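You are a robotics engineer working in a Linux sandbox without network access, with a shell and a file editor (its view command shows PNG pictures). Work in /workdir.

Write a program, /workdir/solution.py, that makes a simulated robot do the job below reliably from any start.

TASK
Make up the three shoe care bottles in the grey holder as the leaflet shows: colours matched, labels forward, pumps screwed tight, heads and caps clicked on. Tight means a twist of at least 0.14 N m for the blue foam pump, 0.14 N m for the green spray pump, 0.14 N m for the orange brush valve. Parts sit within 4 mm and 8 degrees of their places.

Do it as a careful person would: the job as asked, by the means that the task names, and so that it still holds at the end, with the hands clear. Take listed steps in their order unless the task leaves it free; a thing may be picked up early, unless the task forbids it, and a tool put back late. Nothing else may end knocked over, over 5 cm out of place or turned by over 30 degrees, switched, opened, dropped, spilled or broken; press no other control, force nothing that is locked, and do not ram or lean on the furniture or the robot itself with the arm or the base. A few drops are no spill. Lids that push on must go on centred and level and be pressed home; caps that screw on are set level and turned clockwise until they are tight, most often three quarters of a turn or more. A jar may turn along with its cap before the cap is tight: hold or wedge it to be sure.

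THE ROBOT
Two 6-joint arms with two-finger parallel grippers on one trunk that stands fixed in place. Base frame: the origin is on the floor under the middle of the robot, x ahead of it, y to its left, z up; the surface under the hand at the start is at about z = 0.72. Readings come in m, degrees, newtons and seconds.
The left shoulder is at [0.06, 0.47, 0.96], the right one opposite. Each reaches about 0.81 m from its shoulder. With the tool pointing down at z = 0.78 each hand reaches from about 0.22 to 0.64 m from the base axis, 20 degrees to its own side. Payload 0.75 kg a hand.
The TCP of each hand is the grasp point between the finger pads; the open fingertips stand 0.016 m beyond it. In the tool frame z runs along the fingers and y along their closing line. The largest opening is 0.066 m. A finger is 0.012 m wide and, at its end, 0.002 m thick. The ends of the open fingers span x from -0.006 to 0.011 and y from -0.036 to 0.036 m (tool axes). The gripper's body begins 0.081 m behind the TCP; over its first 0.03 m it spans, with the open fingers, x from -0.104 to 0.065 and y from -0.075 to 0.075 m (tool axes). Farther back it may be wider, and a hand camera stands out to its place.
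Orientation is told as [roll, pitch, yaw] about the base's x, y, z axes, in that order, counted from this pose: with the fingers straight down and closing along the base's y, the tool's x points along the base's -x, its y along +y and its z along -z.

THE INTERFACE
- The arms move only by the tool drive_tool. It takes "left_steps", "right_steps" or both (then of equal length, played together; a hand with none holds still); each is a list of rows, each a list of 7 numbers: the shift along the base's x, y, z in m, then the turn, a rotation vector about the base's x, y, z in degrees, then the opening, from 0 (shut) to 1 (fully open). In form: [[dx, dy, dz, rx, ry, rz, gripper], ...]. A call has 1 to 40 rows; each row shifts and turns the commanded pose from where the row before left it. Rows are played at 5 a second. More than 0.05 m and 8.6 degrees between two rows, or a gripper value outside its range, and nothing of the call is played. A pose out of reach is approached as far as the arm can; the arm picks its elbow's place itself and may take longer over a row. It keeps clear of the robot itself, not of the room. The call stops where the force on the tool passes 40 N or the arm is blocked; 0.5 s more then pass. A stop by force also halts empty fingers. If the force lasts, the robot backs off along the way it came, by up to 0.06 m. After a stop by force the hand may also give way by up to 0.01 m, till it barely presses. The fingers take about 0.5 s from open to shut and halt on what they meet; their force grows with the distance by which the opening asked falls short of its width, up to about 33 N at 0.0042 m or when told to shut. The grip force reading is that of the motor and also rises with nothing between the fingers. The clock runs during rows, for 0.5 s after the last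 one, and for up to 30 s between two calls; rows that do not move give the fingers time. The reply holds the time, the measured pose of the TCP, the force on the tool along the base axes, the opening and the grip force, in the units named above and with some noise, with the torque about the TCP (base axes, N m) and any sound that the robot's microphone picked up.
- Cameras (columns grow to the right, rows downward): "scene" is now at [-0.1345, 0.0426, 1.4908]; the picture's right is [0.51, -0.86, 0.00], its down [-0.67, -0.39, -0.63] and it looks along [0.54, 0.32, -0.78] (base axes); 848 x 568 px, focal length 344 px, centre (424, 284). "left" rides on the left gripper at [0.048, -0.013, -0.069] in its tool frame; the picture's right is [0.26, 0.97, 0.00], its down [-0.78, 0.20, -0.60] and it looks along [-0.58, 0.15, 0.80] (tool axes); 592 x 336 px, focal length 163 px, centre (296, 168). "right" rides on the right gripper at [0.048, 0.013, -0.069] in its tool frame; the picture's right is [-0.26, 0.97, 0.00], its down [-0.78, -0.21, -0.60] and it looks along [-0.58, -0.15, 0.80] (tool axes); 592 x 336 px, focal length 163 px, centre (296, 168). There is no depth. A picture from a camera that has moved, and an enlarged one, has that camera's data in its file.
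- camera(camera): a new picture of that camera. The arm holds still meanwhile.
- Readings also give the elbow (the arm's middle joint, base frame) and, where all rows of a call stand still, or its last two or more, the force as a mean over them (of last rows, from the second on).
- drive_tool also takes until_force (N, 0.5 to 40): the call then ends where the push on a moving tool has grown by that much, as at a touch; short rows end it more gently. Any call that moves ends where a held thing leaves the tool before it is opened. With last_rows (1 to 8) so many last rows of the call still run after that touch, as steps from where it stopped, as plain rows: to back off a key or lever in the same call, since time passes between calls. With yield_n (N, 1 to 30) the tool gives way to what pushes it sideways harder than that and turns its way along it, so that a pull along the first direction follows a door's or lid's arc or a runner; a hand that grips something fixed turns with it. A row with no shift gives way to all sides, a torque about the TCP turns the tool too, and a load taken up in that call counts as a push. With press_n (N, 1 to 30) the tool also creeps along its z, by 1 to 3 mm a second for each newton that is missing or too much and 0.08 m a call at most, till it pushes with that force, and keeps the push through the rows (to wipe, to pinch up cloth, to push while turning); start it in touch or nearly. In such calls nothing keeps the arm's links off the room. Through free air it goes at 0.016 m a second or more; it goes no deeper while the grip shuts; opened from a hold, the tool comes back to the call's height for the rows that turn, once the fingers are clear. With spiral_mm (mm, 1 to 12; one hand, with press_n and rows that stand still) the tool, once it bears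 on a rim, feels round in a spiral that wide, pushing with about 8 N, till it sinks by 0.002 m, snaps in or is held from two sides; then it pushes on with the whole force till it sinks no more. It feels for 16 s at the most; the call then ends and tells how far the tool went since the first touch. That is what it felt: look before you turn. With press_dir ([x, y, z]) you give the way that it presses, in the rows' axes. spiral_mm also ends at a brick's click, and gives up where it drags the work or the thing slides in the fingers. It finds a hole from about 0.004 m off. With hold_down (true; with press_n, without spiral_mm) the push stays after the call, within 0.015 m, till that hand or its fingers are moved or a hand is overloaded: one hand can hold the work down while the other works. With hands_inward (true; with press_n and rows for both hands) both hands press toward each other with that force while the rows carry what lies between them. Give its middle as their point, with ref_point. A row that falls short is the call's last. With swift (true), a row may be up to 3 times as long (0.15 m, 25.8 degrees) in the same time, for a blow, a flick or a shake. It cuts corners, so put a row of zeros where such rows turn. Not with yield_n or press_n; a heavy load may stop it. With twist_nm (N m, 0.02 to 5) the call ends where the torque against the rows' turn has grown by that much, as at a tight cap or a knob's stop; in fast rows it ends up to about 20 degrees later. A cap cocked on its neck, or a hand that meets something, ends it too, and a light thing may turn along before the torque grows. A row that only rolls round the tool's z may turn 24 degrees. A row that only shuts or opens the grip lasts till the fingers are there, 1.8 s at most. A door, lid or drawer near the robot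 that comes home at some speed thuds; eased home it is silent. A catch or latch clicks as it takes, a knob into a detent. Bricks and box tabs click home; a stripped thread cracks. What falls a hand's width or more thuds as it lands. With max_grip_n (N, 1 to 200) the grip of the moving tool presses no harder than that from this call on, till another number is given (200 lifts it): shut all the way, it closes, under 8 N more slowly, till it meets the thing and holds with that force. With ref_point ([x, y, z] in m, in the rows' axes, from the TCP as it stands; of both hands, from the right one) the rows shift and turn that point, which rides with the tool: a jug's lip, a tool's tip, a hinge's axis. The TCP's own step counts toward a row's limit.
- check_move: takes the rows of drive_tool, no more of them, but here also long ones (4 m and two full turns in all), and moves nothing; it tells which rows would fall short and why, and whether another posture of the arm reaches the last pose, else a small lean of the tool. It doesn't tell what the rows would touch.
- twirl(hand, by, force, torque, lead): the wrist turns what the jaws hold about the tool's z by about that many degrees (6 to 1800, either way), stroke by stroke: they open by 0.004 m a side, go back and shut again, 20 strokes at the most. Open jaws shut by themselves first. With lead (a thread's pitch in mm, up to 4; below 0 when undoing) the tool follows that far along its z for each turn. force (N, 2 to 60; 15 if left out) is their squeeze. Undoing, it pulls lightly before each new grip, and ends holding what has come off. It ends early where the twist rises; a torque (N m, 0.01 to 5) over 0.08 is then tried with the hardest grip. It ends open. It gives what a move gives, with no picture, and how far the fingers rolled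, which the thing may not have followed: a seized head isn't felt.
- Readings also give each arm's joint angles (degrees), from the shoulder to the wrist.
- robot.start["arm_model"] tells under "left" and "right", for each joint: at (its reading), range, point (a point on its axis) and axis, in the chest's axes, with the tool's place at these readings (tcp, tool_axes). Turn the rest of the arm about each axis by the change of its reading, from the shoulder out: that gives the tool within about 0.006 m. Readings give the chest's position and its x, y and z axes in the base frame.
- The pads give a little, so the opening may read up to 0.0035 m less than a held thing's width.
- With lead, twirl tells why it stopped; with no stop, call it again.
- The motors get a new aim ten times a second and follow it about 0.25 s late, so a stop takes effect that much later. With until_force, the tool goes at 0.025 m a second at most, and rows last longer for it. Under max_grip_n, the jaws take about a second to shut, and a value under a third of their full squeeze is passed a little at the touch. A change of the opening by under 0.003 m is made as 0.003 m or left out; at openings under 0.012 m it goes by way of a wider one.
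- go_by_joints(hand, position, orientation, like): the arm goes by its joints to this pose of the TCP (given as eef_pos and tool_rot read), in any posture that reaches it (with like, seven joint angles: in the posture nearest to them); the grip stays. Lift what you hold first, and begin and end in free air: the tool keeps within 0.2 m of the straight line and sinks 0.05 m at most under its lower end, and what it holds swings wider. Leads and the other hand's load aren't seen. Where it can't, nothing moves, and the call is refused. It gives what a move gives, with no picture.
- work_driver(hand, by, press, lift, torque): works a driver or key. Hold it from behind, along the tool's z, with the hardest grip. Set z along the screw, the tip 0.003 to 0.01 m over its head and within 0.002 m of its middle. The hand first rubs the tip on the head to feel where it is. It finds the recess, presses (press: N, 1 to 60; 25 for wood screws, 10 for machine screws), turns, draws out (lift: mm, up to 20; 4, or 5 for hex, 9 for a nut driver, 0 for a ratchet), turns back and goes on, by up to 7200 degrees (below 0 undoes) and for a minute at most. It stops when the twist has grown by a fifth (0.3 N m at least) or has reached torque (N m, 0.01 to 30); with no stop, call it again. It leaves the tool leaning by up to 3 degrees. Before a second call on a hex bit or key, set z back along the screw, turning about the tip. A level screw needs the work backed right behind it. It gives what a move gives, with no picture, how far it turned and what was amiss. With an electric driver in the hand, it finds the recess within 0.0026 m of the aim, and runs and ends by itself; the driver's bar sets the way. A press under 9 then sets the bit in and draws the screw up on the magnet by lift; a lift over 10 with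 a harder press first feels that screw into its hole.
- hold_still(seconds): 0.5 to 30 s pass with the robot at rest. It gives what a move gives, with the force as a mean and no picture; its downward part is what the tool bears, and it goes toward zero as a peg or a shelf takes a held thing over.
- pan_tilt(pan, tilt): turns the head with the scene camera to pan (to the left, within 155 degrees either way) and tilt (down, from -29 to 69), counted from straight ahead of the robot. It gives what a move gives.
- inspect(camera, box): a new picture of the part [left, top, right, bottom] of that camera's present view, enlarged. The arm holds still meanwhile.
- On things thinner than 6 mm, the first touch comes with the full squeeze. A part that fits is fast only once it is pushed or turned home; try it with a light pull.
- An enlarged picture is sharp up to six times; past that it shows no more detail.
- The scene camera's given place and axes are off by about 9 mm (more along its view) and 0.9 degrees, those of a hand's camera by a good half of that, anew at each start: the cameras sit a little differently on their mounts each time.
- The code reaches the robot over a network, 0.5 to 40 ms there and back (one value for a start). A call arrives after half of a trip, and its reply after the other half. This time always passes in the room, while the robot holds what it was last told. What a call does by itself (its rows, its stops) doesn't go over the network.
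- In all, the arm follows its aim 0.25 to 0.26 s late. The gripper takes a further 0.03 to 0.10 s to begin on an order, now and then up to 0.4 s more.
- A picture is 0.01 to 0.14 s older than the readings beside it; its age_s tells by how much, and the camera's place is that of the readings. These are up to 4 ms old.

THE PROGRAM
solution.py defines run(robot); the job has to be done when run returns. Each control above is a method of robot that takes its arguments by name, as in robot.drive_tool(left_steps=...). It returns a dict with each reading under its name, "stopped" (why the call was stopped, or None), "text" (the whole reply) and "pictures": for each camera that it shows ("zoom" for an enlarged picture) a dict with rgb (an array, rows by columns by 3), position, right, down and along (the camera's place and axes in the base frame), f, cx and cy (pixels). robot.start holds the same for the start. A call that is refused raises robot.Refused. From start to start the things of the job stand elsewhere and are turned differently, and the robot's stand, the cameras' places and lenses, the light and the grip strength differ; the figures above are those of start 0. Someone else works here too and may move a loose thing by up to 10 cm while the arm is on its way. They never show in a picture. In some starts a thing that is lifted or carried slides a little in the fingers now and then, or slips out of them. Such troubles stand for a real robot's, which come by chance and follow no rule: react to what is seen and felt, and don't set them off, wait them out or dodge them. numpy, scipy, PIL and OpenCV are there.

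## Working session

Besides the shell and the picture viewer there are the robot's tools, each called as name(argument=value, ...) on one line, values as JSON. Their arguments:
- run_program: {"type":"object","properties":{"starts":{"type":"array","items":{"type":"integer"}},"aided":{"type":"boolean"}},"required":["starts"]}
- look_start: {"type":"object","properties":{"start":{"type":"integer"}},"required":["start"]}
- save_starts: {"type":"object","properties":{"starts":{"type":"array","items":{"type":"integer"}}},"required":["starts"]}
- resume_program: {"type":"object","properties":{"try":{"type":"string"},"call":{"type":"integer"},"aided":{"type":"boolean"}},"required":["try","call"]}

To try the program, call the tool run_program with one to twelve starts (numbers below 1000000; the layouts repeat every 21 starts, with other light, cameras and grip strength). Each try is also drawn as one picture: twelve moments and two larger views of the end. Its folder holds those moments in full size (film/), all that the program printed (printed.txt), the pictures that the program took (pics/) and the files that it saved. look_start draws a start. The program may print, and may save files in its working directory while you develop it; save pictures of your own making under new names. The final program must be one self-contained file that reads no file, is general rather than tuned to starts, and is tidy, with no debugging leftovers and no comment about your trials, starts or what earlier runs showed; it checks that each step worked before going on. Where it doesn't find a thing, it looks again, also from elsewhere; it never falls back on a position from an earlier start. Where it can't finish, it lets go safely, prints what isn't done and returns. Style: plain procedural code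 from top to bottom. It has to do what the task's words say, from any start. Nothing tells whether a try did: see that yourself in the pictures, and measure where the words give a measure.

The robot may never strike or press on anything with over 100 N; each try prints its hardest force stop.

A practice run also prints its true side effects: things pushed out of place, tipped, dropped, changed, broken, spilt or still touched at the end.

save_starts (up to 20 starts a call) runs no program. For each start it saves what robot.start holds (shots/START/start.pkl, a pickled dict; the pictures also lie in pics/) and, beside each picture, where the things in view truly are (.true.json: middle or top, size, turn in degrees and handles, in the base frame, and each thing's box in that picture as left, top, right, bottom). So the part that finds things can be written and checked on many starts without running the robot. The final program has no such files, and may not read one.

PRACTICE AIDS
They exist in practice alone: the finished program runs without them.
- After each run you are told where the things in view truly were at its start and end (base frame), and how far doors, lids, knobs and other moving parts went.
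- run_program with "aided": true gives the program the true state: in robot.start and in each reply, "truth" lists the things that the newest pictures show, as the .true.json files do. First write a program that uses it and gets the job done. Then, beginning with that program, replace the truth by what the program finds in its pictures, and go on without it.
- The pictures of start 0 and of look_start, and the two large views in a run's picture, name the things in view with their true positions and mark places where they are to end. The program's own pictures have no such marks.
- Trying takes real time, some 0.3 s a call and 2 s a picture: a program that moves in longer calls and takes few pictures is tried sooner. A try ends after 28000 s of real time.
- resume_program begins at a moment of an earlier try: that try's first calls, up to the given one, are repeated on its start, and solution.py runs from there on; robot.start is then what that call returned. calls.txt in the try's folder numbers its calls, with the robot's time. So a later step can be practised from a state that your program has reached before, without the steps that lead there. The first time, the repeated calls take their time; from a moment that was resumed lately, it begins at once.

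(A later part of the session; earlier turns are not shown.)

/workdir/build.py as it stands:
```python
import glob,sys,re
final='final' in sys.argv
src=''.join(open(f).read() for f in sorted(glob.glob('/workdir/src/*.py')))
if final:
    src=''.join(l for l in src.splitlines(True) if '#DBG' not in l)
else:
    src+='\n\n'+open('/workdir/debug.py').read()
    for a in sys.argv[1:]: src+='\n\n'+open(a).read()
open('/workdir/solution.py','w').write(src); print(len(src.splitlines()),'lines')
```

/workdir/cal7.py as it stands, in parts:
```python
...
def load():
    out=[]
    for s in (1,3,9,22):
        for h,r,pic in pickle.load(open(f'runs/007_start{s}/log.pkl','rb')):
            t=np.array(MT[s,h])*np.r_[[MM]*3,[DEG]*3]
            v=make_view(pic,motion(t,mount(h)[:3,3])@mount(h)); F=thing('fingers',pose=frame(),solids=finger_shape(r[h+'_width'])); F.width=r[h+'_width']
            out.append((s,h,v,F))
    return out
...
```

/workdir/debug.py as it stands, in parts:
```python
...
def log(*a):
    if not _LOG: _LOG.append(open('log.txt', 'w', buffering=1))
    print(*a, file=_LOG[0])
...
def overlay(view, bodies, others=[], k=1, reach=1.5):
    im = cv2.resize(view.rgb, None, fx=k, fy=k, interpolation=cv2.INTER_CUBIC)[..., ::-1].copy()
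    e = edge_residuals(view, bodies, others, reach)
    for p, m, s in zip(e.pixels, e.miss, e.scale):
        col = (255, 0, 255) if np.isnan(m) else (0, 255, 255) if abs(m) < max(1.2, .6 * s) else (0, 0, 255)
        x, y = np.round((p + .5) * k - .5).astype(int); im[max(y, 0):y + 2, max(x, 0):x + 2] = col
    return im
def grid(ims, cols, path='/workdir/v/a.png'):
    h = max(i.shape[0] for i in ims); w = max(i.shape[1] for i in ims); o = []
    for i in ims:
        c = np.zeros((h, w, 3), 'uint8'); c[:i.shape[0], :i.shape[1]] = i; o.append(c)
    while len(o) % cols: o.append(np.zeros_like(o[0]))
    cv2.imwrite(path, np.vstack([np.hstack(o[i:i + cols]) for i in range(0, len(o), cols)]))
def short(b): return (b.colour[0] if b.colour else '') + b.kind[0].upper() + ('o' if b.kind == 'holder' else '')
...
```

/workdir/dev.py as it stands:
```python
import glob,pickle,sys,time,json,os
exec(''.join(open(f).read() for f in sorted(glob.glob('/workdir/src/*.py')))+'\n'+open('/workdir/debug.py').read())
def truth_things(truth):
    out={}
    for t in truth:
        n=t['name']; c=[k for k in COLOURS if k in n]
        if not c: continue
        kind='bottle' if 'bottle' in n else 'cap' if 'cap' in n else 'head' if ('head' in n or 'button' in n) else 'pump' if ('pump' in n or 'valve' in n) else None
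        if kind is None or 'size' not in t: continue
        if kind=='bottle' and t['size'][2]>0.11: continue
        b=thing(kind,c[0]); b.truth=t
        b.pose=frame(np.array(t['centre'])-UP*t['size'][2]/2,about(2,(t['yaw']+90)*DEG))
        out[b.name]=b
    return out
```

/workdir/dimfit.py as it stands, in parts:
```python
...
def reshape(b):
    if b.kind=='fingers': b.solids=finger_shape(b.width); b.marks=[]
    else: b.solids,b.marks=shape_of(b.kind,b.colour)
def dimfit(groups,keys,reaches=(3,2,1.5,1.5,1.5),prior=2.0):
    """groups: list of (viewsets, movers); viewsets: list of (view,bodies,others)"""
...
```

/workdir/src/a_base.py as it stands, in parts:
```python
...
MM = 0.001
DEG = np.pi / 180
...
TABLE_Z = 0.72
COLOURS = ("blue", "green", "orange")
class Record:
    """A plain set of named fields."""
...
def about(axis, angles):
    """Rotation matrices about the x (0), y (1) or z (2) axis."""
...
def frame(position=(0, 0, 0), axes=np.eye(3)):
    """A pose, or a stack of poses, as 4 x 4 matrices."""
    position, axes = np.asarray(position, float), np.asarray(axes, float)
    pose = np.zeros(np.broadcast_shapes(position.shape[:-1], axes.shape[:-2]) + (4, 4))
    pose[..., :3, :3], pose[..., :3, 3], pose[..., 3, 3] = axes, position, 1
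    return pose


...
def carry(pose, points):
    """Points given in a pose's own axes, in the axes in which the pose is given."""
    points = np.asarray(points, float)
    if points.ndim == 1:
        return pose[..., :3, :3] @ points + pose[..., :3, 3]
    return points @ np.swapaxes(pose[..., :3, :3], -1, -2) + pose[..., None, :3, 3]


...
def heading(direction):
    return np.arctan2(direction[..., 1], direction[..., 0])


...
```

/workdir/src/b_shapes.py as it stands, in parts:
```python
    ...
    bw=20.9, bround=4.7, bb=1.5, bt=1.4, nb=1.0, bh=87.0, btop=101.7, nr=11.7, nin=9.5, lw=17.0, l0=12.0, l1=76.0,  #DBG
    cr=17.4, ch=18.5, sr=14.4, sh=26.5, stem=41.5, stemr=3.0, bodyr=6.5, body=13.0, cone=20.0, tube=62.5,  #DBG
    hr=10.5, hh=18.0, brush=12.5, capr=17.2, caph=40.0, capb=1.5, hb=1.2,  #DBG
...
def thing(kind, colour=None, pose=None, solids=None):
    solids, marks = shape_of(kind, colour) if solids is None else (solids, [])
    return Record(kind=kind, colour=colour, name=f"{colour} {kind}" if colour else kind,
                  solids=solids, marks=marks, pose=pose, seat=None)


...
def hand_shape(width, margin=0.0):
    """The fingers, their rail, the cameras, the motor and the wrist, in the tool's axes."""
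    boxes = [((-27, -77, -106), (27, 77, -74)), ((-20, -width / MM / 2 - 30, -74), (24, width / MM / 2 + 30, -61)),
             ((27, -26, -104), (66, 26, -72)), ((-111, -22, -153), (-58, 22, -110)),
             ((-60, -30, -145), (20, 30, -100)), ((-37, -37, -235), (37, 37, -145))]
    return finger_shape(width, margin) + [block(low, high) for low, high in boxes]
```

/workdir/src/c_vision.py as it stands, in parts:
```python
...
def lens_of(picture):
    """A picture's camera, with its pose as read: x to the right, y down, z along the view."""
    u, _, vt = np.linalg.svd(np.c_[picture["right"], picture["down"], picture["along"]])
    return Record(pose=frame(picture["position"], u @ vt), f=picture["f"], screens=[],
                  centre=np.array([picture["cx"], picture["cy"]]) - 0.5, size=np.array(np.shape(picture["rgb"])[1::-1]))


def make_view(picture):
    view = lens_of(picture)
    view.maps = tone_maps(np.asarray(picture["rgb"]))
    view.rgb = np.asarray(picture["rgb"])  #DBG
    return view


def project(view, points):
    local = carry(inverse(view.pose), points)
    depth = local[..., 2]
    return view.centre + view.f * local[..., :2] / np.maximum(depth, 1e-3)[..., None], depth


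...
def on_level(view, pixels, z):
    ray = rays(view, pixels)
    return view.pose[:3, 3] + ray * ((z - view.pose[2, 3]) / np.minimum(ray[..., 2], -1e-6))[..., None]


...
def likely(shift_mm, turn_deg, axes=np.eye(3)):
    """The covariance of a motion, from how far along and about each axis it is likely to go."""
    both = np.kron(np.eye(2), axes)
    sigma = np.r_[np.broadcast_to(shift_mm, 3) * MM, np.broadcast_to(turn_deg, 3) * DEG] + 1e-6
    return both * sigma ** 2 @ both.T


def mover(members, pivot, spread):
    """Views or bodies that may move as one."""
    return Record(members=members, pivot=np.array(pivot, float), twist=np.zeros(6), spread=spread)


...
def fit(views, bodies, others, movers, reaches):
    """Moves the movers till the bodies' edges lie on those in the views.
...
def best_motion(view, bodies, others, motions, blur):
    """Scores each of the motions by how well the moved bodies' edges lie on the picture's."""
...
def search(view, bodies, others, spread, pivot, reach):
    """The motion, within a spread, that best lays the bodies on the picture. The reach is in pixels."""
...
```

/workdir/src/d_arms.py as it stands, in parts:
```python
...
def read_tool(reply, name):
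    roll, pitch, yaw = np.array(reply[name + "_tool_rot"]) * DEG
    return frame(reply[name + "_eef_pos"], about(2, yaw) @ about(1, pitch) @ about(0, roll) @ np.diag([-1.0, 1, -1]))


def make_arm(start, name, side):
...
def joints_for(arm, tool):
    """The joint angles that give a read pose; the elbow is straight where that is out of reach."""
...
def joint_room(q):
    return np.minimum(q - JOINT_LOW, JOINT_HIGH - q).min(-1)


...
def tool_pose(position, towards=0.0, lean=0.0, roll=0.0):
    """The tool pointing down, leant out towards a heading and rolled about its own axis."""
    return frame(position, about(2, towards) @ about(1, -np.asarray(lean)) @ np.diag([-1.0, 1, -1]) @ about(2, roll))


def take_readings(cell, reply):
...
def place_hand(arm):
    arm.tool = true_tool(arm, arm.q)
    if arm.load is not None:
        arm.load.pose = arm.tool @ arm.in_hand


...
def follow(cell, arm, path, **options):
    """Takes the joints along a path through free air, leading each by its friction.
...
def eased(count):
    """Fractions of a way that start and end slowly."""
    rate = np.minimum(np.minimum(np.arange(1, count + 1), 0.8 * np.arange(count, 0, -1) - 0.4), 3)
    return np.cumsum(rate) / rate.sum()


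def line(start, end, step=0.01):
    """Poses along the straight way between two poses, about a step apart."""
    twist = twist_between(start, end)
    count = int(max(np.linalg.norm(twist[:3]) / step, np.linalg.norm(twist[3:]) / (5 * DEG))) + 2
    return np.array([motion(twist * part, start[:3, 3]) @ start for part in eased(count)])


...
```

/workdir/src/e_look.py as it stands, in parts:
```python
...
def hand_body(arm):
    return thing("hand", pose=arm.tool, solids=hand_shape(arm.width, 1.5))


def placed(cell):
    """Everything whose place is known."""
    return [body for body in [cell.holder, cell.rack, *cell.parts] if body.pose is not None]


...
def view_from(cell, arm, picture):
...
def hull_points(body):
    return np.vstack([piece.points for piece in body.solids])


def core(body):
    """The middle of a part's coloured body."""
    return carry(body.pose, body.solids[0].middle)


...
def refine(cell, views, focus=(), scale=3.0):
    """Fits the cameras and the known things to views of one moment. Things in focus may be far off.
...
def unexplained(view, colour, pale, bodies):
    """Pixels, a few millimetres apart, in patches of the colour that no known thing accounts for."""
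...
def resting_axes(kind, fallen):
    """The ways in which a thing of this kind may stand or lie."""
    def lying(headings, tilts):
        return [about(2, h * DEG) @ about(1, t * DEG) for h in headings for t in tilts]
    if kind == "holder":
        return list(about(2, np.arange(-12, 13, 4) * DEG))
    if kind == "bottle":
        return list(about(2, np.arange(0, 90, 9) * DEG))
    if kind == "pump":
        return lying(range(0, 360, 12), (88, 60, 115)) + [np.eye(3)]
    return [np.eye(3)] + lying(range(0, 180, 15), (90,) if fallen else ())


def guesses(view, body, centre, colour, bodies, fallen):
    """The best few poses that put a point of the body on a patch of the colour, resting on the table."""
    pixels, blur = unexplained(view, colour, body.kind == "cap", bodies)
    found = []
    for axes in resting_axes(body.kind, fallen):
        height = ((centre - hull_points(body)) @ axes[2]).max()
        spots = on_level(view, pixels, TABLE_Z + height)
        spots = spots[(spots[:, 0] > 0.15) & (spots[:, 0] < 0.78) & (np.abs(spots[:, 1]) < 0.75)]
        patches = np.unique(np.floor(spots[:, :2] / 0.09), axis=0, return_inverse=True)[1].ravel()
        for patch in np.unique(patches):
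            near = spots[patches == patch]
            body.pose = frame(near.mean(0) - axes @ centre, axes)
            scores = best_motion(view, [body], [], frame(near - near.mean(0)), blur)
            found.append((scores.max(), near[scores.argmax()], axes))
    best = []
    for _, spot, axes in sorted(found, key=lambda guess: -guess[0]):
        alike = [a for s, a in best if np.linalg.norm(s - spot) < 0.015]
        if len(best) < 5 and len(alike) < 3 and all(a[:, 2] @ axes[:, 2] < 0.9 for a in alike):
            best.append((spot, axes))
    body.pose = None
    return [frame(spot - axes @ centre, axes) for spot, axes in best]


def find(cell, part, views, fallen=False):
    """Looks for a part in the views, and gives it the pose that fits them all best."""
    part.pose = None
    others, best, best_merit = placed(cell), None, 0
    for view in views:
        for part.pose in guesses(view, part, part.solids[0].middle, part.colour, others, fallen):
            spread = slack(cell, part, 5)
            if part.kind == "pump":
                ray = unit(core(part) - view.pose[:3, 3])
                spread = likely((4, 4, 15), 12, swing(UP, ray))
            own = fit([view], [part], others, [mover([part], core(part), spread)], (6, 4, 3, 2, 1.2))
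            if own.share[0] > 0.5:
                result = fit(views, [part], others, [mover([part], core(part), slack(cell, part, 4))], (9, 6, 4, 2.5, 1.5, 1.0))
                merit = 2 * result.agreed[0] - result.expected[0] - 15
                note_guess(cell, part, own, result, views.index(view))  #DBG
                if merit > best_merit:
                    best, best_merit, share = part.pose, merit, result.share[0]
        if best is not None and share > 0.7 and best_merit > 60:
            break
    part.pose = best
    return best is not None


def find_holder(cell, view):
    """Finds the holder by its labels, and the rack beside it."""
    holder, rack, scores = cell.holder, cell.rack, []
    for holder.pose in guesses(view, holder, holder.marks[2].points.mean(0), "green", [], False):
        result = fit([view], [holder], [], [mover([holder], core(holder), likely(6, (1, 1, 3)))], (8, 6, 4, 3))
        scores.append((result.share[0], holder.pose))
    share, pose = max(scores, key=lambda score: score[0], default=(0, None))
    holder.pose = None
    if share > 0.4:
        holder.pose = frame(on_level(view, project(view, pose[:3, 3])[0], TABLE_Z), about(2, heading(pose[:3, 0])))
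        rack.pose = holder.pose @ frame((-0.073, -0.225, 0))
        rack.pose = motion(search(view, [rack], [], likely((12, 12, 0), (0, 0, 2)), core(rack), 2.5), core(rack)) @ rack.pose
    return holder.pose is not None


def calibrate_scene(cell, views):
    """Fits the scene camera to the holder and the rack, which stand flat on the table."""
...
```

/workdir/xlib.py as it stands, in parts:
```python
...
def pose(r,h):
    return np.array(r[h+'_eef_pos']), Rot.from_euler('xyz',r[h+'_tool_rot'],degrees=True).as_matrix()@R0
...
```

```bash
cd /workdir && cat > exp3.py <<'E'
def run(robot):
    cell=Record(robot=robot,arms=[make_arm(robot.start,'left',1),make_arm(robot.start,'right',-1)])
    take_readings(cell,robot.start); L=[]
    def go(arm,T):
        q=joints_for(arm,T); assert joint_room(q)>0,q/DEG
        n=int(np.abs(q-arm.q).max()/(4*DEG))+3
        follow(cell,arm,arm.q+eased(n)[:,None]*(q-arm.q))
    for arm in cell.arms: go(arm,tool_pose((0.28,0.5*arm.side,1.03)))
    robot.pan_tilt(pan=6,tilt=52); r=robot.camera(camera='scene'); p=r['pictures']['scene']; lens=lens_of(p); L.append(('scene',None,p))
    lid=[t for t in r['truth'] if t['name']=='yellow tray'][0]['centre']; H=np.array([lid[0]+.063,lid[1]-.375,.72]); truth=r['truth']
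    def zoom(cam,lens,pts):
        px=project(lens,pts)[0]; c=(px.max(0)+px.min(0))/2; half=max(1/6,((px.max(0)-px.min(0))/lens.size).max())*lens.size/2
        c=np.clip(c,half,lens.size-half)
        return robot.inspect(camera=cam,box=[int(x) for x in np.r_[c-half,c+half]])['pictures']['zoom']
    for dx in (-.14,.06):
        for dy in (.26,-.02,-.3):
            L.append(('scene',None,zoom('scene',lens,H+(dx,dy,0)+np.array(list(itertools.product((-.11,.11),(-.16,.16),(0,.07)))))))
    for t in truth:
        if 'pump' in t['name'] or 'valve' in t['name']:
            L.append(('pump',t,zoom('scene',lens,np.array([t['centre']]*2))))
    pickle.dump((robot.start,truth,L),open('log.pkl','wb'))
E
python3 build.py exp3.py
```

```text
1037 lines
```

run_program(starts=[3,5], aided=true)

```text
start 3: the program ran to its end; ended at 10 s after 13 calls; force stops 0; side effects: none; picture: runs/010_start3/film.png
truly, at the start (base frame, m): blue bottle middle [0.329, 0.093, 0.771], turned -70.0 degrees; green bottle middle [0.489, 0.201, 0.771], turned -158.0 degrees; orange bottle middle [0.392, 0.176, 0.771], turned -50.0 degrees; blue foam pump middle [0.371, -0.154, 0.737], turned 84.0 degrees; blue foam head middle [0.338, -0.049, 0.729], turned 111.0 degrees; pale blue cap middle [0.459, 0.084, 0.74], turned 28.0 degrees; green spray pump middle [0.431, -0.09, 0.737], turned -30.0 degrees; green spray button middle [0.329, -0.313, 0.729], turned -88.0 degrees; pale green cap middle [0.442, -0.153, 0.74], turned -62.0 degrees; orange brush valve middle [0.535, -0.162, 0.737], turned 161.0 degrees; orange brush head middle [0.39, 0.07, 0.731], turned 157.0 degrees; pale orange cap middle [0.392, -0.009, 0.74], turned 8.0 degrees; neutral polish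 lid middle [0.62, -0.2, 0.74], turned -80.0 degrees; yellow tray middle [0.455, 0.355, 0.731], turned -90.0 degrees; neutral polish tin middle [0.62, -0.2, 0.731], turned -80.0 degrees; dryer door middle [0.58, -0.517, 0.844], turned to 0.0 degrees (shut 0.0, open 110.0)
truly, at the end (base frame, m): blue bottle middle [0.329, 0.093, 0.771], turned -70.0 degrees; green bottle middle [0.489, 0.201, 0.771], turned -158.0 degrees; orange bottle middle [0.392, 0.176, 0.771], turned -50.0 degrees; blue foam pump middle [0.371, -0.154, 0.737], turned 84.0 degrees; blue foam head middle [0.338, -0.049, 0.729], turned 111.0 degrees; pale blue cap middle [0.459, 0.084, 0.74], turned 28.0 degrees; green spray pump middle [0.431, -0.09, 0.737], turned -30.0 degrees; green spray button middle [0.329, -0.313, 0.729], turned -88.0 degrees; pale green cap middle [0.442, -0.153, 0.74], turned -62.0 degrees; orange brush valve middle [0.535, -0.162, 0.737], turned 161.0 degrees; orange brush head middle [0.39, 0.07, 0.731], turned 157.0 degrees; pale orange cap middle [0.392, -0.009, 0.74], turned 8.0 degrees; dryer dial middle [0.576, -0.6, 0.988], turned to 0.0 degrees (shut 0.0, open 180.0); dryer door middle [0.58, -0.517, 0.844], turned to 0.0 degrees (shut 0.0, open 110.0); dryer start key middle [0.582, -0.688, 0.996], slid to -0.0 (shut 0.0, open 0.004); yellow tray middle [0.455, 0.355, 0.731], turned -90.0 degrees
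truly, parts that move: dryer door turns from 0 (shut) to 110 (open) degrees: 0 at the start, 0 to 0 on the way, 0 at the end; dryer dial turns from 0 (shut) to 180 (open) degrees: 0 at the start, 0 to 0 on the way, 0 at the end; dryer start key slides from 0 (shut) to 4 (open) mm: -0 at the start, -0 to -0 on the way, -0 at the end

start 5: the program ran to its end; ended at 10 s after 13 calls; force stops 0; side effects: none; picture: runs/010_start5/film.png
truly, at the start (base frame, m): blue bottle middle [0.519, 0.31, 0.771], turned 132.0 degrees; green bottle middle [0.406, 0.243, 0.771], turned -1.0 degrees; orange bottle middle [0.391, 0.123, 0.771], turned 131.0 degrees; blue foam pump middle [0.616, 0.084, 0.741], turned 64.0 degrees; blue foam head middle [0.321, 0.115, 0.729], turned 162.0 degrees; pale blue cap middle [0.324, 0.261, 0.74], turned -85.0 degrees; green spray pump middle [0.355, 0.006, 0.737], turned -115.0 degrees; green spray button middle [0.427, 0.021, 0.729], turned -84.0 degrees; pale green cap middle [0.35, -0.08, 0.74], turned 58.0 degrees; orange brush valve middle [0.359, -0.104, 0.736], turned 93.0 degrees; orange brush head middle [0.516, 0.244, 0.731], turned 124.0 degrees; pale orange cap middle [0.532, -0.088, 0.74], turned 168.0 degrees; yellow tray middle [0.455, 0.455, 0.731], turned -90.0 degrees; neutral polish lid middle [0.62, -0.1, 0.74], turned -80.0 degrees; spare plastic tub middle [0.71, 0.34, 0.751], turned -87.0 degrees; sponge middle [0.63, 0.52, 0.736]
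truly, at the end (base frame, m): blue bottle middle [0.519, 0.31, 0.771], turned 132.0 degrees; green bottle middle [0.406, 0.243, 0.771], turned -1.0 degrees; orange bottle middle [0.391, 0.123, 0.771], turned 131.0 degrees; blue foam pump middle [0.616, 0.084, 0.741], turned 64.0 degrees; blue foam head middle [0.321, 0.115, 0.729], turned 162.0 degrees; pale blue cap middle [0.324, 0.261, 0.74], turned -85.0 degrees; green spray pump middle [0.355, 0.006, 0.737], turned -115.0 degrees; green spray button middle [0.427, 0.021, 0.729], turned -84.0 degrees; pale green cap middle [0.35, -0.08, 0.74], turned 58.0 degrees; orange brush valve middle [0.359, -0.104, 0.736], turned 93.0 degrees; orange brush head middle [0.516, 0.244, 0.731], turned 124.0 degrees; pale orange cap middle [0.532, -0.088, 0.74], turned 168.0 degrees; dryer dial middle [0.576, -0.5, 0.988], turned to 0.0 degrees (shut 0.0, open 180.0); dryer start key middle [0.582, -0.588, 0.996], slid to -0.0 (shut 0.0, open 0.004); yellow tray middle [0.455, 0.455, 0.731], turned -90.0 degrees; dryer door middle [0.58, -0.417, 0.844], turned to 0.0 degrees (shut 0.0, open 110.0)
truly, parts that move: dryer dial turns from 0 (shut) to 180 (open) degrees: 0 at the start, 0 to 0 on the way, 0 at the end; dryer start key slides from 0 (shut) to 4 (open) mm: -0 at the start, -0 to -0 on the way, -0 at the end; dryer door turns from 0 (shut) to 110 (open) degrees: 0 at the start, 0 to 0 on the way, 0 at the end
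```

```bash
cd /workdir && cat > t2.py <<'E'
from dev import *
ims=[]
for s in (3,5):
    start,truth,L=pickle.load(open(f'/workdir/runs/010_start{s}/log.pkl','rb'))
    for l in L[7:]: ims.append(np.asarray(l[2]['rgb'])[84:484,174:674,::-1])
grid(ims,3)
E
python3 t2.py
```

```text
(no output)
```

View /workdir/v/a.png

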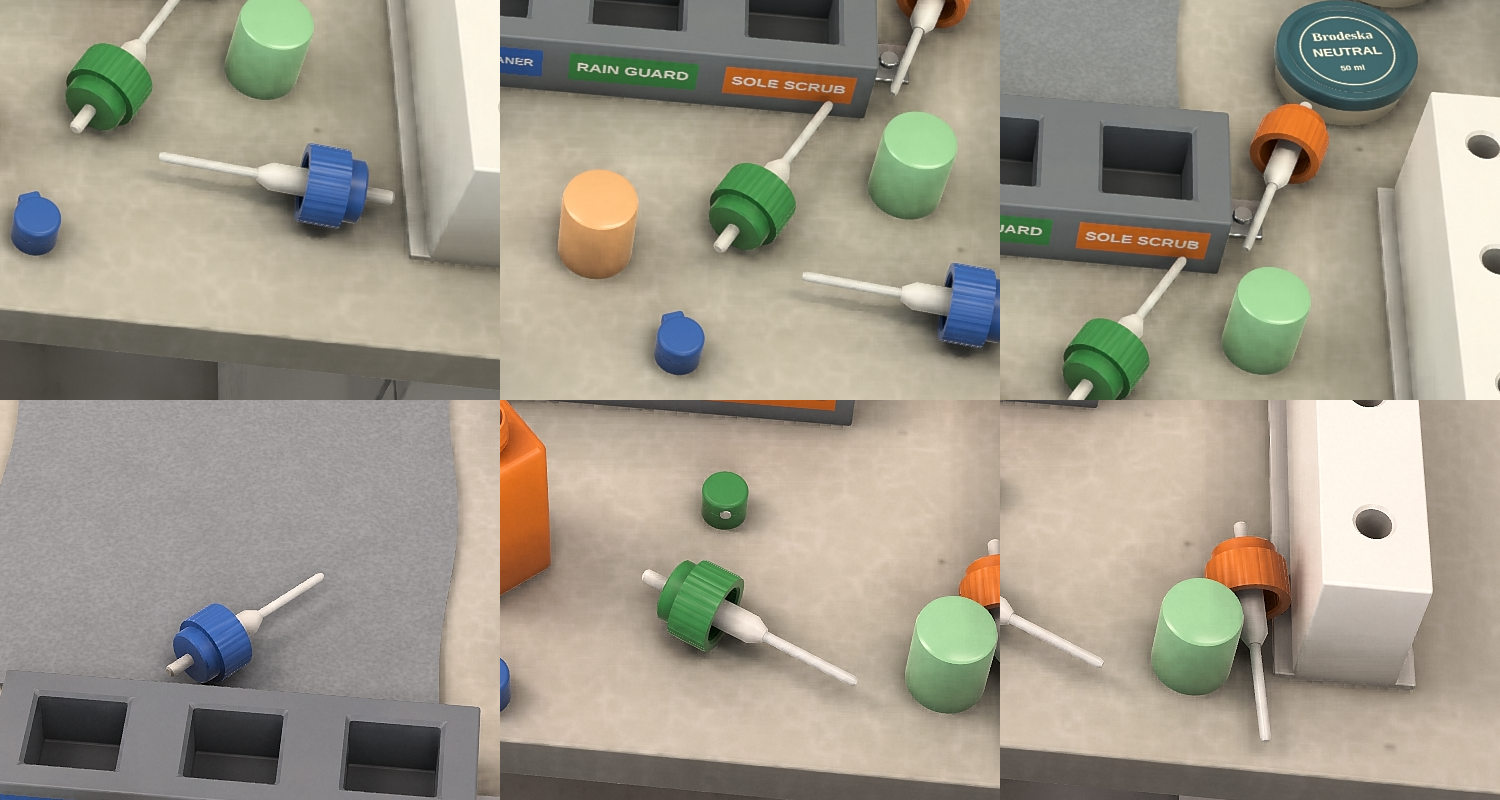

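```bash
cd /workdir && cat > t3.py <<'E'
from dimfit import *
os.chdir('/workdir/v')
groups=[];show=[]
for s in (3,5):
    start,truth,L=pickle.load(open(f'/workdir/runs/010_start{s}/log.pkl','rb'))
    cell=Record(arms=[make_arm(start,'left',1),make_arm(start,'right',-1)],holder=thing('holder'),rack=thing('rack'),parts=[thing(k,c) for k in ('bottle','cap','head','pump') for c in COLOURS])
    take_readings(cell,start)
    for a in cell.arms: a.q=joints_for(a,tool_pose((0.28,0.5*a.side,1.03))); place_hand(a)
    cell.lens=lens_of(L[0][2]); v=view_from(cell,None,L[0][2]); find_holder(cell,v)
    views=[view_from(cell,None,l[2]) for l in L[1:]]; calibrate_scene(cell,views)
    T=truth_things(truth)
    for p in cell.parts[:9]: find(cell,p,views[:6])
    refine(cell,views)
    off=np.mean([core(p)-carry(T[p.name].pose,p.solids[0].middle) for p in cell.parts[:6] if p.pose is not None],0); print(off)
    vs=[];mv=[]
    for l,v in zip(L[7:],views[6:]):
        t=l[1]; p=[p for p in cell.parts[9:] if p.colour in t['name']][0]; best=None
        for h in range(0,360,10):
            ax=about(2,h*DEG)@about(1,np.pi/2); p.pose=frame(np.array(t['centre'])+off-ax@(0,0,-.0105),ax)
            r=fit([v],[p],placed(cell),[mover([p],core(p),likely((4,4,.3),(.3,.3,8)))],(5,3,2,1.5))
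            if best is None or r.agreed[0]>best[0]: best=(r.agreed[0],p.pose,r.expected[0])
        p.pose=best[1]; print(p.name,best[0],best[2],heading(p.pose[:3,2])/DEG,t['yaw'],t['tilt'],(carry(p.pose,(0,0,-.0105))-off-t['centre'])*1000)
        vs.append((v,[p],placed(cell))); mv.append(mover([p],core(p),likely((4,4,.3),(.5,.5,8)))); show.append((v,p,cell))
    groups.append((vs,mv))
dimfit(groups,'cr ch sr sh stem stemr bodyr body cone tube'.split(),reaches=(3,3,2,2,1.5,1.5,1,1,1))
grid([overlay(v,[p],placed(c),k=2)[268:868,448:1248] for v,p,c in show],3)
for v,p,c in show: print(core(p)*1000,p.pose[:3,2])
E
python3 t3.py
```

```text
Traceback (most recent call last):
  File "/workdir/t3.py", line 10, in <module>
    views=[view_from(cell,None,l[2]) for l in L[1:]]; calibrate_scene(cell,views)
                                                      ~~~~~~~~~~~~~~~^^^^^^^^^^^^
  File "<string>", line 959, in calibrate_scene
  File "<string>", line 781, in core
  File "<string>", line 67, in carry
TypeError: 'NoneType' object is not subscriptable
```

View /workdir/v/a.png

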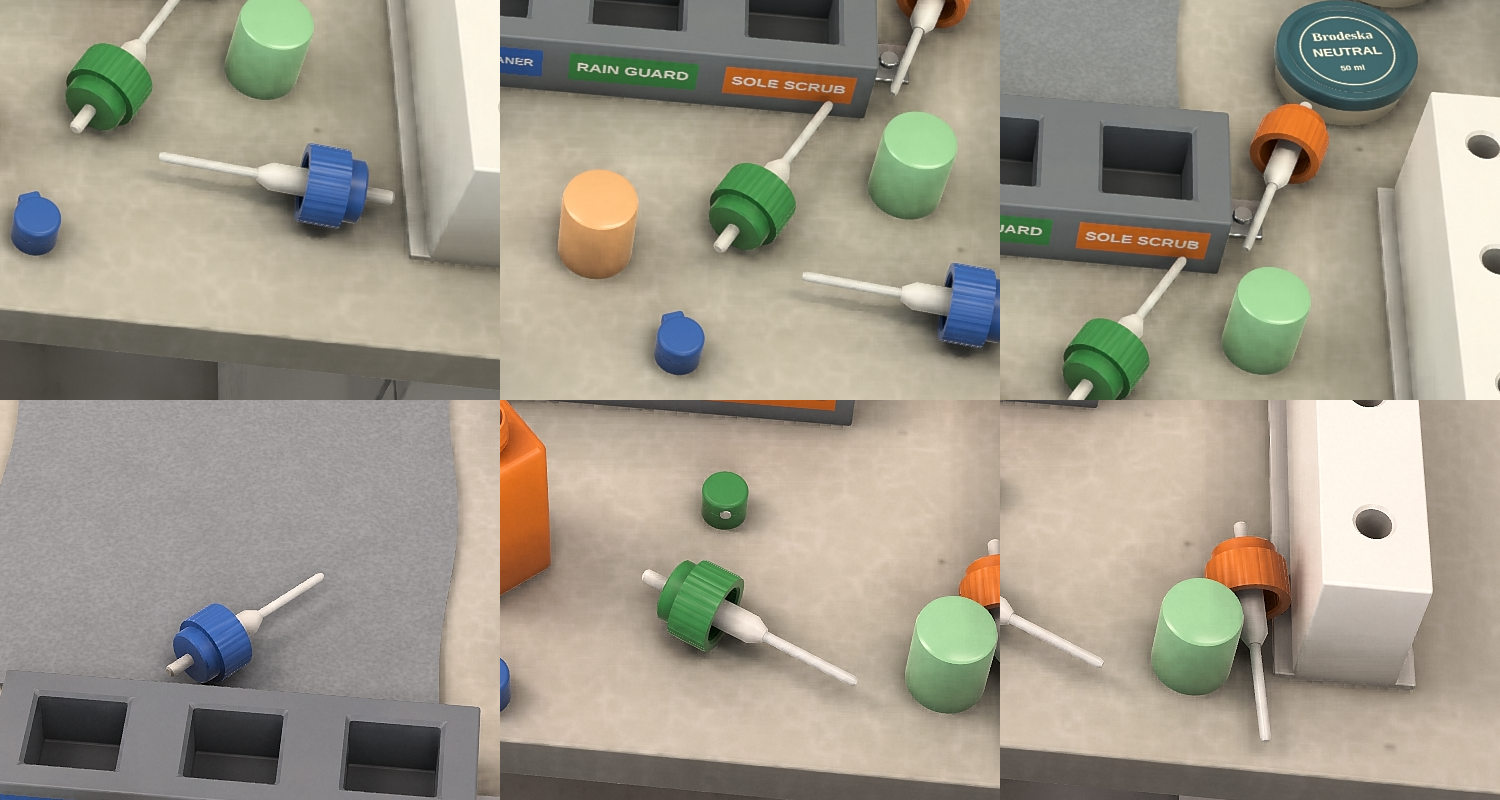

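```bash
cd /workdir && python3 - <<'E'
p='src/e_look.py'; s=open(p).read()
old=s[s.index('def guesses('):s.index('def find(cell')]
new='''def guesses(view, body, pixels, blur, fallen=False):
    """The best few poses that put the body's middle on one of the pixels, resting on the table."""
    centre, found = body.solids[0].middle, []
    for axes in resting_axes(body.kind, fallen):
        height = ((centre - hull_points(body)) @ axes[2]).max()
        spots = on_level(view, pixels, TABLE_Z + height)
        spots = spots[(spots[:, 0] > 0.15) & (spots[:, 0] < 0.78) & (np.abs(spots[:, 1]) < 0.75)]
        patches = np.unique(np.floor(spots[:, :2] / 0.09), axis=0, return_inverse=True)[1].ravel()
        for patch in np.unique(patches):
            near = spots[patches == patch]
            body.pose = frame(near.mean(0) - axes @ centre, axes)
            scores = best_motion(view, [body], [], frame(near - near.mean(0)), blur)
            found.append((scores.max(), near[scores.argmax()], axes))
    best = []
    for _, spot, axes in sorted(found, key=lambda guess: -guess[0]):
        alike = [a for s, a in best if np.linalg.norm(s - spot) < 0.015]
        if len(best) < 5 and len(alike) < 3 and all(a[:, 2] @ axes[:, 2] < 0.9 for a in alike):
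            best.append((spot, axes))
    body.pose = None
    return [frame(spot - axes @ centre, axes) for spot, axes in best]


'''
s=s.replace(old,new)
s=s.replace("guesses(view, part, part.solids[0].middle, part.colour, others, fallen)","guesses(view, part, *unexplained(view, part.colour, part.kind == \"cap\", others), fallen)")
s=s.replace('''    for holder.pose in guesses(view, holder, holder.marks[2].points.mean(0), "green", [], False):''','''    for holder.pose in guesses(view, holder, np.mgrid[:view.size[0]:2.5, :view.size[1]:2.5].reshape(2, -1).T, 2.0):''')
s=s.replace("return list(about(2, np.arange(-12, 13, 4) * DEG))","return list(about(2, np.array([-3, 0, 3]) * DEG))")
s=s.replace('"""Finds the holder by its labels, and the rack beside it."""','"""Finds the holder, and the rack beside it."""')
open(p,'w').write(s)
E
cat > t4.py <<'E'
from dev import *
for s in range(20):
    start=pickle.load(open(f'shots/{s}/start.pkl','rb')); seen={}
    for f in glob.glob(f'shots/{s}/pics/*.true.json'):
        d=json.load(open(f)); d=d if isinstance(d,list) else d.get('things',d)
        for t in d: seen[t['name']]=t
    cell=Record(arms=[make_arm(start,'left',1),make_arm(start,'right',-1)],holder=thing('holder'),rack=thing('rack'),parts=[])
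    take_readings(cell,start); cell.lens=lens_of(start['pictures']['scene']); t=time.time()
    ok=find_holder(cell,view_from(cell,None,start['pictures']['scene']))
    H=np.array(seen['yellow tray']['centre'])+(.063,-.375,0) if 'yellow tray' in seen else None
    T=truth_things(seen.values())
    print(s,ok,ok and H is not None and ((cell.holder.pose[:3,3]-H)[:2]*1000).round(),'%.1fs'%(time.time()-t),len(T),[(short(b),round(b.pose[2,3]*1000-720,1)) for b in T.values() if b.kind!='pump' and abs(b.pose[2,3]-.72)>.0012],[(b.truth['tilt'],round(b.truth['centre'][2]*1000-720)) for b in T.values() if b.kind=='pump'])
E
python3 t4.py; python3 t3.py
```

```text
0 True [-2. 23.] 2.2s 12 [] [(87, 56), (90, 17), (90, 17)]
1 True [-22. -14.] 2.6s 12 [] [(90, 17), (88, 17), (89, 20)]
2 True [ 6. -5.] 2.3s 12 [] [(120, 37), (90, 17), (86, 16)]
3 True [ 17. -16.] 2.1s 12 [] [(90, 17), (90, 17), (90, 17)]
4 True False 3.0s 12 [] [(90, 17), (86, 16), (90, 17)]
5 True [-6.  7.] 2.1s 12 [] [(90, 21), (90, 17), (87, 16)]
6 True [  2. -18.] 2.2s 12 [] [(90, 17), (89, 17), (89, 20)]
7 True [-14.  -7.] 2.6s 12 [] [(90, 17), (90, 17), (90, 17)]
8 True [-13.   3.] 2.9s 12 [] [(90, 17), (90, 17), (90, 17)]
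9 True False 2.3s 12 [] [(87, 16), (90, 17), (87, 16)]
10 True False 3.1s 12 [] [(90, 17), (90, 17), (90, 17)]
11 True False 2.3s 12 [] [(90, 17), (87, 16), (104, 24)]
12 True [ 234. -263.] 2.4s 12 [] [(78, 14), (90, 17), (90, 17)]
13 True False 2.6s 12 [] [(86, 16), (90, 17), (90, 17)]
14 True [203. 265.] 2.5s 12 [] [(90, 17), (96, 21), (86, 16)]
15 True [-33.  15.] 2.8s 12 [] [(52, 45), (90, 17), (90, 17)]
16 True [  8. -14.] 2.8s 12 [] [(100, 22), (90, 17), (90, 17)]
17 True False 2.7s 12 [] [(87, 16), (90, 17), (90, 21)]
18 True [-7. -5.] 2.2s 12 [] [(90, 17), (90, 21), (86, 16)]
19 True False 2.3s 12 [] [(90, 17), (90, 17), (90, 17)]
[ 0.02 -0.01  0.  ]
blue pump 173.0 233.0 -96.24277677883669 84.0 90 [-2.15 -1.22 -0.04]
green pump 186.0 200.0 149.85660263302626 -30.0 90 [-2.    0.34 -0.01]
orange pump 163.0 181.0 -19.162728120029517 161.0 90 [-1.03 -1.89 -0.  ]
[-0.01  0.    0.  ]
blue pump 175.0 198.0 137.8487441662306 64.0 90 [-2.15  1.94  0.01]
green pump 209.0 229.0 65.42230366263574 -115.0 90 [ 2.49  0.09 -0.04]
orange pump 154.0 175.0 5.747521120456988 93.0 87 [ 3.35 -1.37  0.02]
med 0.371 step 1.75
med 0.259 step 0.2
med 0.251 step 0.1
med 0.235 step 0.05
med 0.231 step 0.09
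med 0.209 step 0.05
med 0.214 step 0.06
med 0.202 step 0.02
med 0.197 step 0.04
cr=17.75(0.06), ch=18.22(0.23), sr=13.97(0.12), sh=25.81(0.16), stem=39.52(0.20), stemr=2.98(0.07), bodyr=6.37(0.07), body=14.37(0.32), cone=20.14(0.26), tube=63.79(0.34)
[ 383.76 -184.92  736.98] [-0.11 -0.99  0.  ]
[428.6  -89.04 736.96] [-0.87  0.5   0.  ]
[ 570.39 -180.19  737.01] [ 0.94 -0.33 -0.  ]
[584.98 100.91 740.97] [-0.74  0.67  0.  ]
[351.91  26.04 737.01] [ 0.42  0.91 -0.  ]
[ 368.83 -101.73  736.05] [0.99 0.1  0.  ]
```

```bash
cd /workdir && sed -i 's/cr=17.4, ch=18.5, sr=14.4, sh=26.5, stem=41.5, stemr=3.0, bodyr=6.5, body=13.0, cone=20.0, tube=62.5/cr=17.6, ch=18.1, sr=14.0, sh=26.0, stem=39.8, stemr=3.0, bodyr=6.4, body=14.3, cone=20.2, tube=64.0/' src/b_shapes.py
cat > t5.py <<'E'
from dev import *
out={};ims=[]
for s in range(20):
    start=pickle.load(open(f'shots/{s}/start.pkl','rb')); seen={}
    for f in glob.glob(f'shots/{s}/pics/*.true.json'):
        d=json.load(open(f)); d=d if isinstance(d,list) else d.get('things',d)
        for t in d: seen[t['name']]=t
    cell=Record(arms=[make_arm(start,'left',1),make_arm(start,'right',-1)],holder=thing('holder'),rack=thing('rack'),parts=[])
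    take_readings(cell,start); cell.lens=lens_of(start['pictures']['scene'])
    lid=seen.get('neutral polish lid') or seen.get('neutral polish tin')
    H=np.array(seen['yellow tray']['centre'])+(.063,-.375,0) if 'yellow tray' in seen else np.array(lid['centre'])+(-.102,.18,0); H[2]=.72
    cell.holder.pose=frame(H); cell.rack.pose=frame(H+(-.073,-.225,0))
    T=truth_things(seen.values()); up=[b for b in T.values() if b.kind!='pump']+[cell.holder,cell.rack]
    views=[]
    for cam in ('scene','left','right'):
        v=make_view(start['pictures'][cam]); v.screens=[hand_body(a) for a in cell.arms]
        if cam!='scene':
            v.screens=[thing('hand',pose=read_tool(start,cam),solids=hand_shape(.066,3))]
        mv=mover([v],v.pose[:3,3],likely(10,1) if cam=='scene' else likely(12,2.5))
        mv.twist=-search(v,up,[],mv.spread,mv.pivot,3.0)
        r=fit([v],up,[],[mv],(9,6,4,3,2))
        if r.agreed.sum()>.5*r.expected.sum(): views.append(v)
    pumps=[b for b in T.values() if b.kind=='pump']
    for p in pumps:
        t=p.truth; best=None
        for h in range(0,360,10):
            ax=about(2,h*DEG)@about(1,t['tilt']*DEG); p.pose=frame(np.array(t['centre'])-ax@(0,0,-.012),ax)
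            r=fit(views,[p],up,[mover([p],np.array(t['centre']),likely(.3,(.3,.3,8)))],(5,2))
            m=2*r.agreed[0]-r.expected[0]*.5
            if best is None or m>best[0]: best=(m,p.pose,r.agreed[0],r.expected[0])
        p.pose=best[1]; p.q=best[2:]
    print(s,len(views),(H[:2]*1000).round(),[(short(p),((core(p)-H)*1000).round().tolist(),round(heading(p.pose[:3,2])/DEG),int(p.q[0]),int(p.q[1])) for p in pumps],flush=True)
    out[s]=(H,{n:b.pose for n,b in T.items()})
pickle.dump(out,open('layouts.pkl','wb'))
E
python3 t5.py
```

```text
0 2 [468. 280.] [('bP', [-27.0, 35.0, 57.0], -115, 31, 31), ('gP', [-72.0, -273.0, 17.0], 138, 69, 79), ('oP', [-81.0, -116.0, 17.0], -122, 41, 48)]
1 3 [468. -20.] [('bP', [-105.0, -176.0, 17.0], -18, 126, 140), ('gP', [54.0, 22.0, 18.0], -102, 78, 80), ('oP', [81.0, -59.0, 20.0], -116, 51, 53)]
2 2 [468. 130.] [('bP', [2.0, 2.0, 26.0], -136, 31, 31), ('gP', [-70.0, -272.0, 17.0], 133, 47, 49), ('oP', [-65.0, 75.0, 17.0], -113, 85, 90)]
3 1 [518. -20.] [('bP', [-149.0, -155.0, 17.0], -97, 46, 52), ('gP', [-105.0, -60.0, 17.0], 150, 38, 44), ('oP', [37.0, -149.0, 17.0], -19, 36, 37)]
4 3 [518.  30.] [('bP', [88.0, -269.0, 17.0], -4, 56, 62), ('gP', [-155.0, -135.0, 17.0], 17, 248, 266), ('oP', [-16.0, -170.0, 17.0], -154, 67, 70)]
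5 3 [518.  80.] [('bP', [83.0, 19.0, 21.0], 136, 87, 93), ('gP', [-154.0, -55.0, 17.0], 64, 115, 130), ('oP', [-138.0, -182.0, 17.0], 6, 90, 95)]
6 3 [518.  30.] [('bP', [-123.0, -175.0, 17.0], 162, 220, 233), ('gP', [53.0, -69.0, 17.0], 95, 46, 48), ('oP', [85.0, 59.0, 20.0], 87, 39, 47)]
7 1 [468.  80.] [('bP', [54.0, 12.0, 17.0], 85, 14, 16), ('gP', [-138.0, -339.0, 17.0], -91, 60, 65), ('oP', [-55.0, -3.0, 17.0], -85, 57, 58)]
8 1 [468. 130.] [('bP', [-126.0, -142.0, 17.0], 5, 57, 63), ('gP', [-200.0, -201.0, 17.0], 86, 76, 78), ('oP', [54.0, 22.0, 17.0], 82, 16, 18)]
9 2 [468. -20.] [('bP', [-122.0, -109.0, 17.0], 1, 128, 137), ('gP', [-90.0, -282.0, 17.0], 145, 32, 33), ('oP', [-106.0, -169.0, 17.0], 24, 127, 136)]Traceback (most recent call last):
  File "/workdir/t5.py", line 11, in <module>
    H=np.array(seen['yellow tray']['centre'])+(.063,-.375,0) if 'yellow tray' in seen else np.array(lid['centre'])+(-.102,.18,0); H[2]=.72
                                                                                                    ~~~^^^^^^^^^^
TypeError: 'NoneType' object is not subscriptable
```

```bash
cd /workdir && python3 - <<'E'
s=open('t5.py').read()
s=s.replace("    H=np.array(seen['yellow tray']['centre'])+(.063,-.375,0) if 'yellow tray' in seen else np.array(lid['centre'])+(-.102,.18,0); H[2]=.72",
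"""    if 'yellow tray' in seen: H=np.array(seen['yellow tray']['centre'])+(.063,-.375,0)
    elif lid: H=np.array(lid['centre'])+(-.102,.18,0)
    else:
        find_holder(cell,view_from(cell,None,start['pictures']['scene'])); h=cell.holder.pose[:3,3]; print('guess',h)
        H=np.array([round((h[0]-.018)/.05)*.05+.018,round((h[1]-.03)/.05)*.05+.03,0])
    H[2]=.72""").replace("    print(s,len","    if s>9: print(s,len")
open('t5.py','w').write(s)
E
python3 t5.py
```

```text
guess [0.56 0.03 0.72]
10 2 [568.  30.] [('bP', [1.0, -183.0, 17.0], -6, 39, 40), ('gP', [-162.0, -270.0, 17.0], -170, 54, 64), ('oP', [-152.0, -10.0, 17.0], 4, 116, 129)]
11 2 [516.  29.] [('bP', [-76.0, -311.0, 17.0], 3, 42, 50), ('gP', [85.0, -109.0, 17.0], -144, 31, 37), ('oP', [-112.0, -174.0, 19.0], -57, 42, 48)]
12 2 [518.  30.] [('bP', [54.0, 103.0, 18.0], 78, 8, 9), ('gP', [-141.0, 50.0, 17.0], 85, 141, 157), ('oP', [-197.0, -150.0, 17.0], 137, 147, 156)]
13 1 [468. -20.] [('bP', [-136.0, 74.0, 17.0], -82, 42, 42), ('gP', [-115.0, -310.0, 17.0], -40, 45, 51), ('oP', [-115.0, -96.0, 17.0], -5, 54, 60)]
14 3 [568.  30.] [('bP', [-60.0, -182.0, 17.0], 175, 76, 79), ('gP', [-91.0, -49.0, 19.0], -64, 62, 68), ('oP', [-129.0, -132.0, 17.0], -3, 143, 149)]
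15 2 [468.  80.] [('bP', [36.0, -70.0, 58.0], 8, 36, 37), ('gP', [-101.0, 27.0, 17.0], -147, 109, 128), ('oP', [-81.0, -278.0, 17.0], 130, 90, 94)]
16 3 [468.  80.] [('bP', [60.0, -54.0, 18.0], -131, 52, 53), ('gP', [-103.0, 40.0, 17.0], 75, 223, 235), ('oP', [31.0, -269.0, 17.0], 180, 55, 58)]
17 1 [468. 280.] [('bP', [-139.0, 23.0, 17.0], 92, 17, 22), ('gP', [-37.0, -274.0, 17.0], -165, 41, 50), ('oP', [82.0, -17.0, 21.0], 153, 41, 44)]
18 2 [468.  80.] [('bP', [-87.0, -292.0, 17.0], 118, 39, 44), ('gP', [74.0, -66.0, 21.0], 58, 26, 31), ('oP', [-74.0, 12.0, 17.0], -104, 112, 125)]
guess [ 0.5  -0.02  0.72]
19 2 [518. -20.] [('bP', [-130.0, -361.0, 17.0], -56, 136, 152), ('gP', [-113.0, -125.0, 17.0], -76, 162, 172), ('oP', [-21.0, -166.0, 17.0], -2, 76, 79)]
```

```bash
cd /workdir && cat > t6.py <<'E'
from dev import *
os.chdir('/workdir/v')
F=[((-162,275,0),(36,475,23)),((62,-220,0),(142,-140,27)),((152,-250,0),(232,-170,27)),((50,-135,0),(320,135,4)),((105,195,0),(280,325,64)),
   ((35,-750,0),(420,-290,315)),((5,-345,30),(40,-310,230)),((85,-300,0),(150,-265,50)),((55,345,0),(240,490,45)),((260,-290,0),(500,520,230)),((-200,500,0),(500,800,90))]
ims=[]
for run_ in ('008_start0','010_start3'):
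    start,truth,L=pickle.load(open(f'/workdir/runs/{run_}/log.pkl','rb'))
    cell=Record(arms=[make_arm(start,'left',1),make_arm(start,'right',-1)],holder=thing('holder'),rack=thing('rack'),parts=[])
    take_readings(cell,start)
    for a in cell.arms: a.q=joints_for(a,tool_pose((0.28,0.5*a.side,1.03))); place_hand(a)
    cell.lens=lens_of(L[0][2]); v=view_from(cell,None,L[0][2]); find_holder(cell,v)
    views=[view_from(cell,None,l[2]) for l in L[1:7]]; print(calibrate_scene(cell,views)); v.pose=cell.lens.pose
    k=2; im=cv2.resize(v.rgb,None,fx=k,fy=k,interpolation=cv2.INTER_CUBIC)[...,::-1].copy()
    for lo,hi in F:
        c=np.array(list(itertools.product(*zip(lo,hi))))*MM; px=((project(v,carry(cell.holder.pose,c))[0]+.5)*k).astype(int)
        for i in range(8):
            for b in (1,2,4):
                if not i&b: cv2.line(im,tuple(map(int,px[i])),tuple(map(int,px[i|b])),(255,0,255),1,cv2.LINE_AA)
    ims.append(im[100:900,100:1600])
grid(ims,1)
E
python3 t6.py
```

```text
True
True
```

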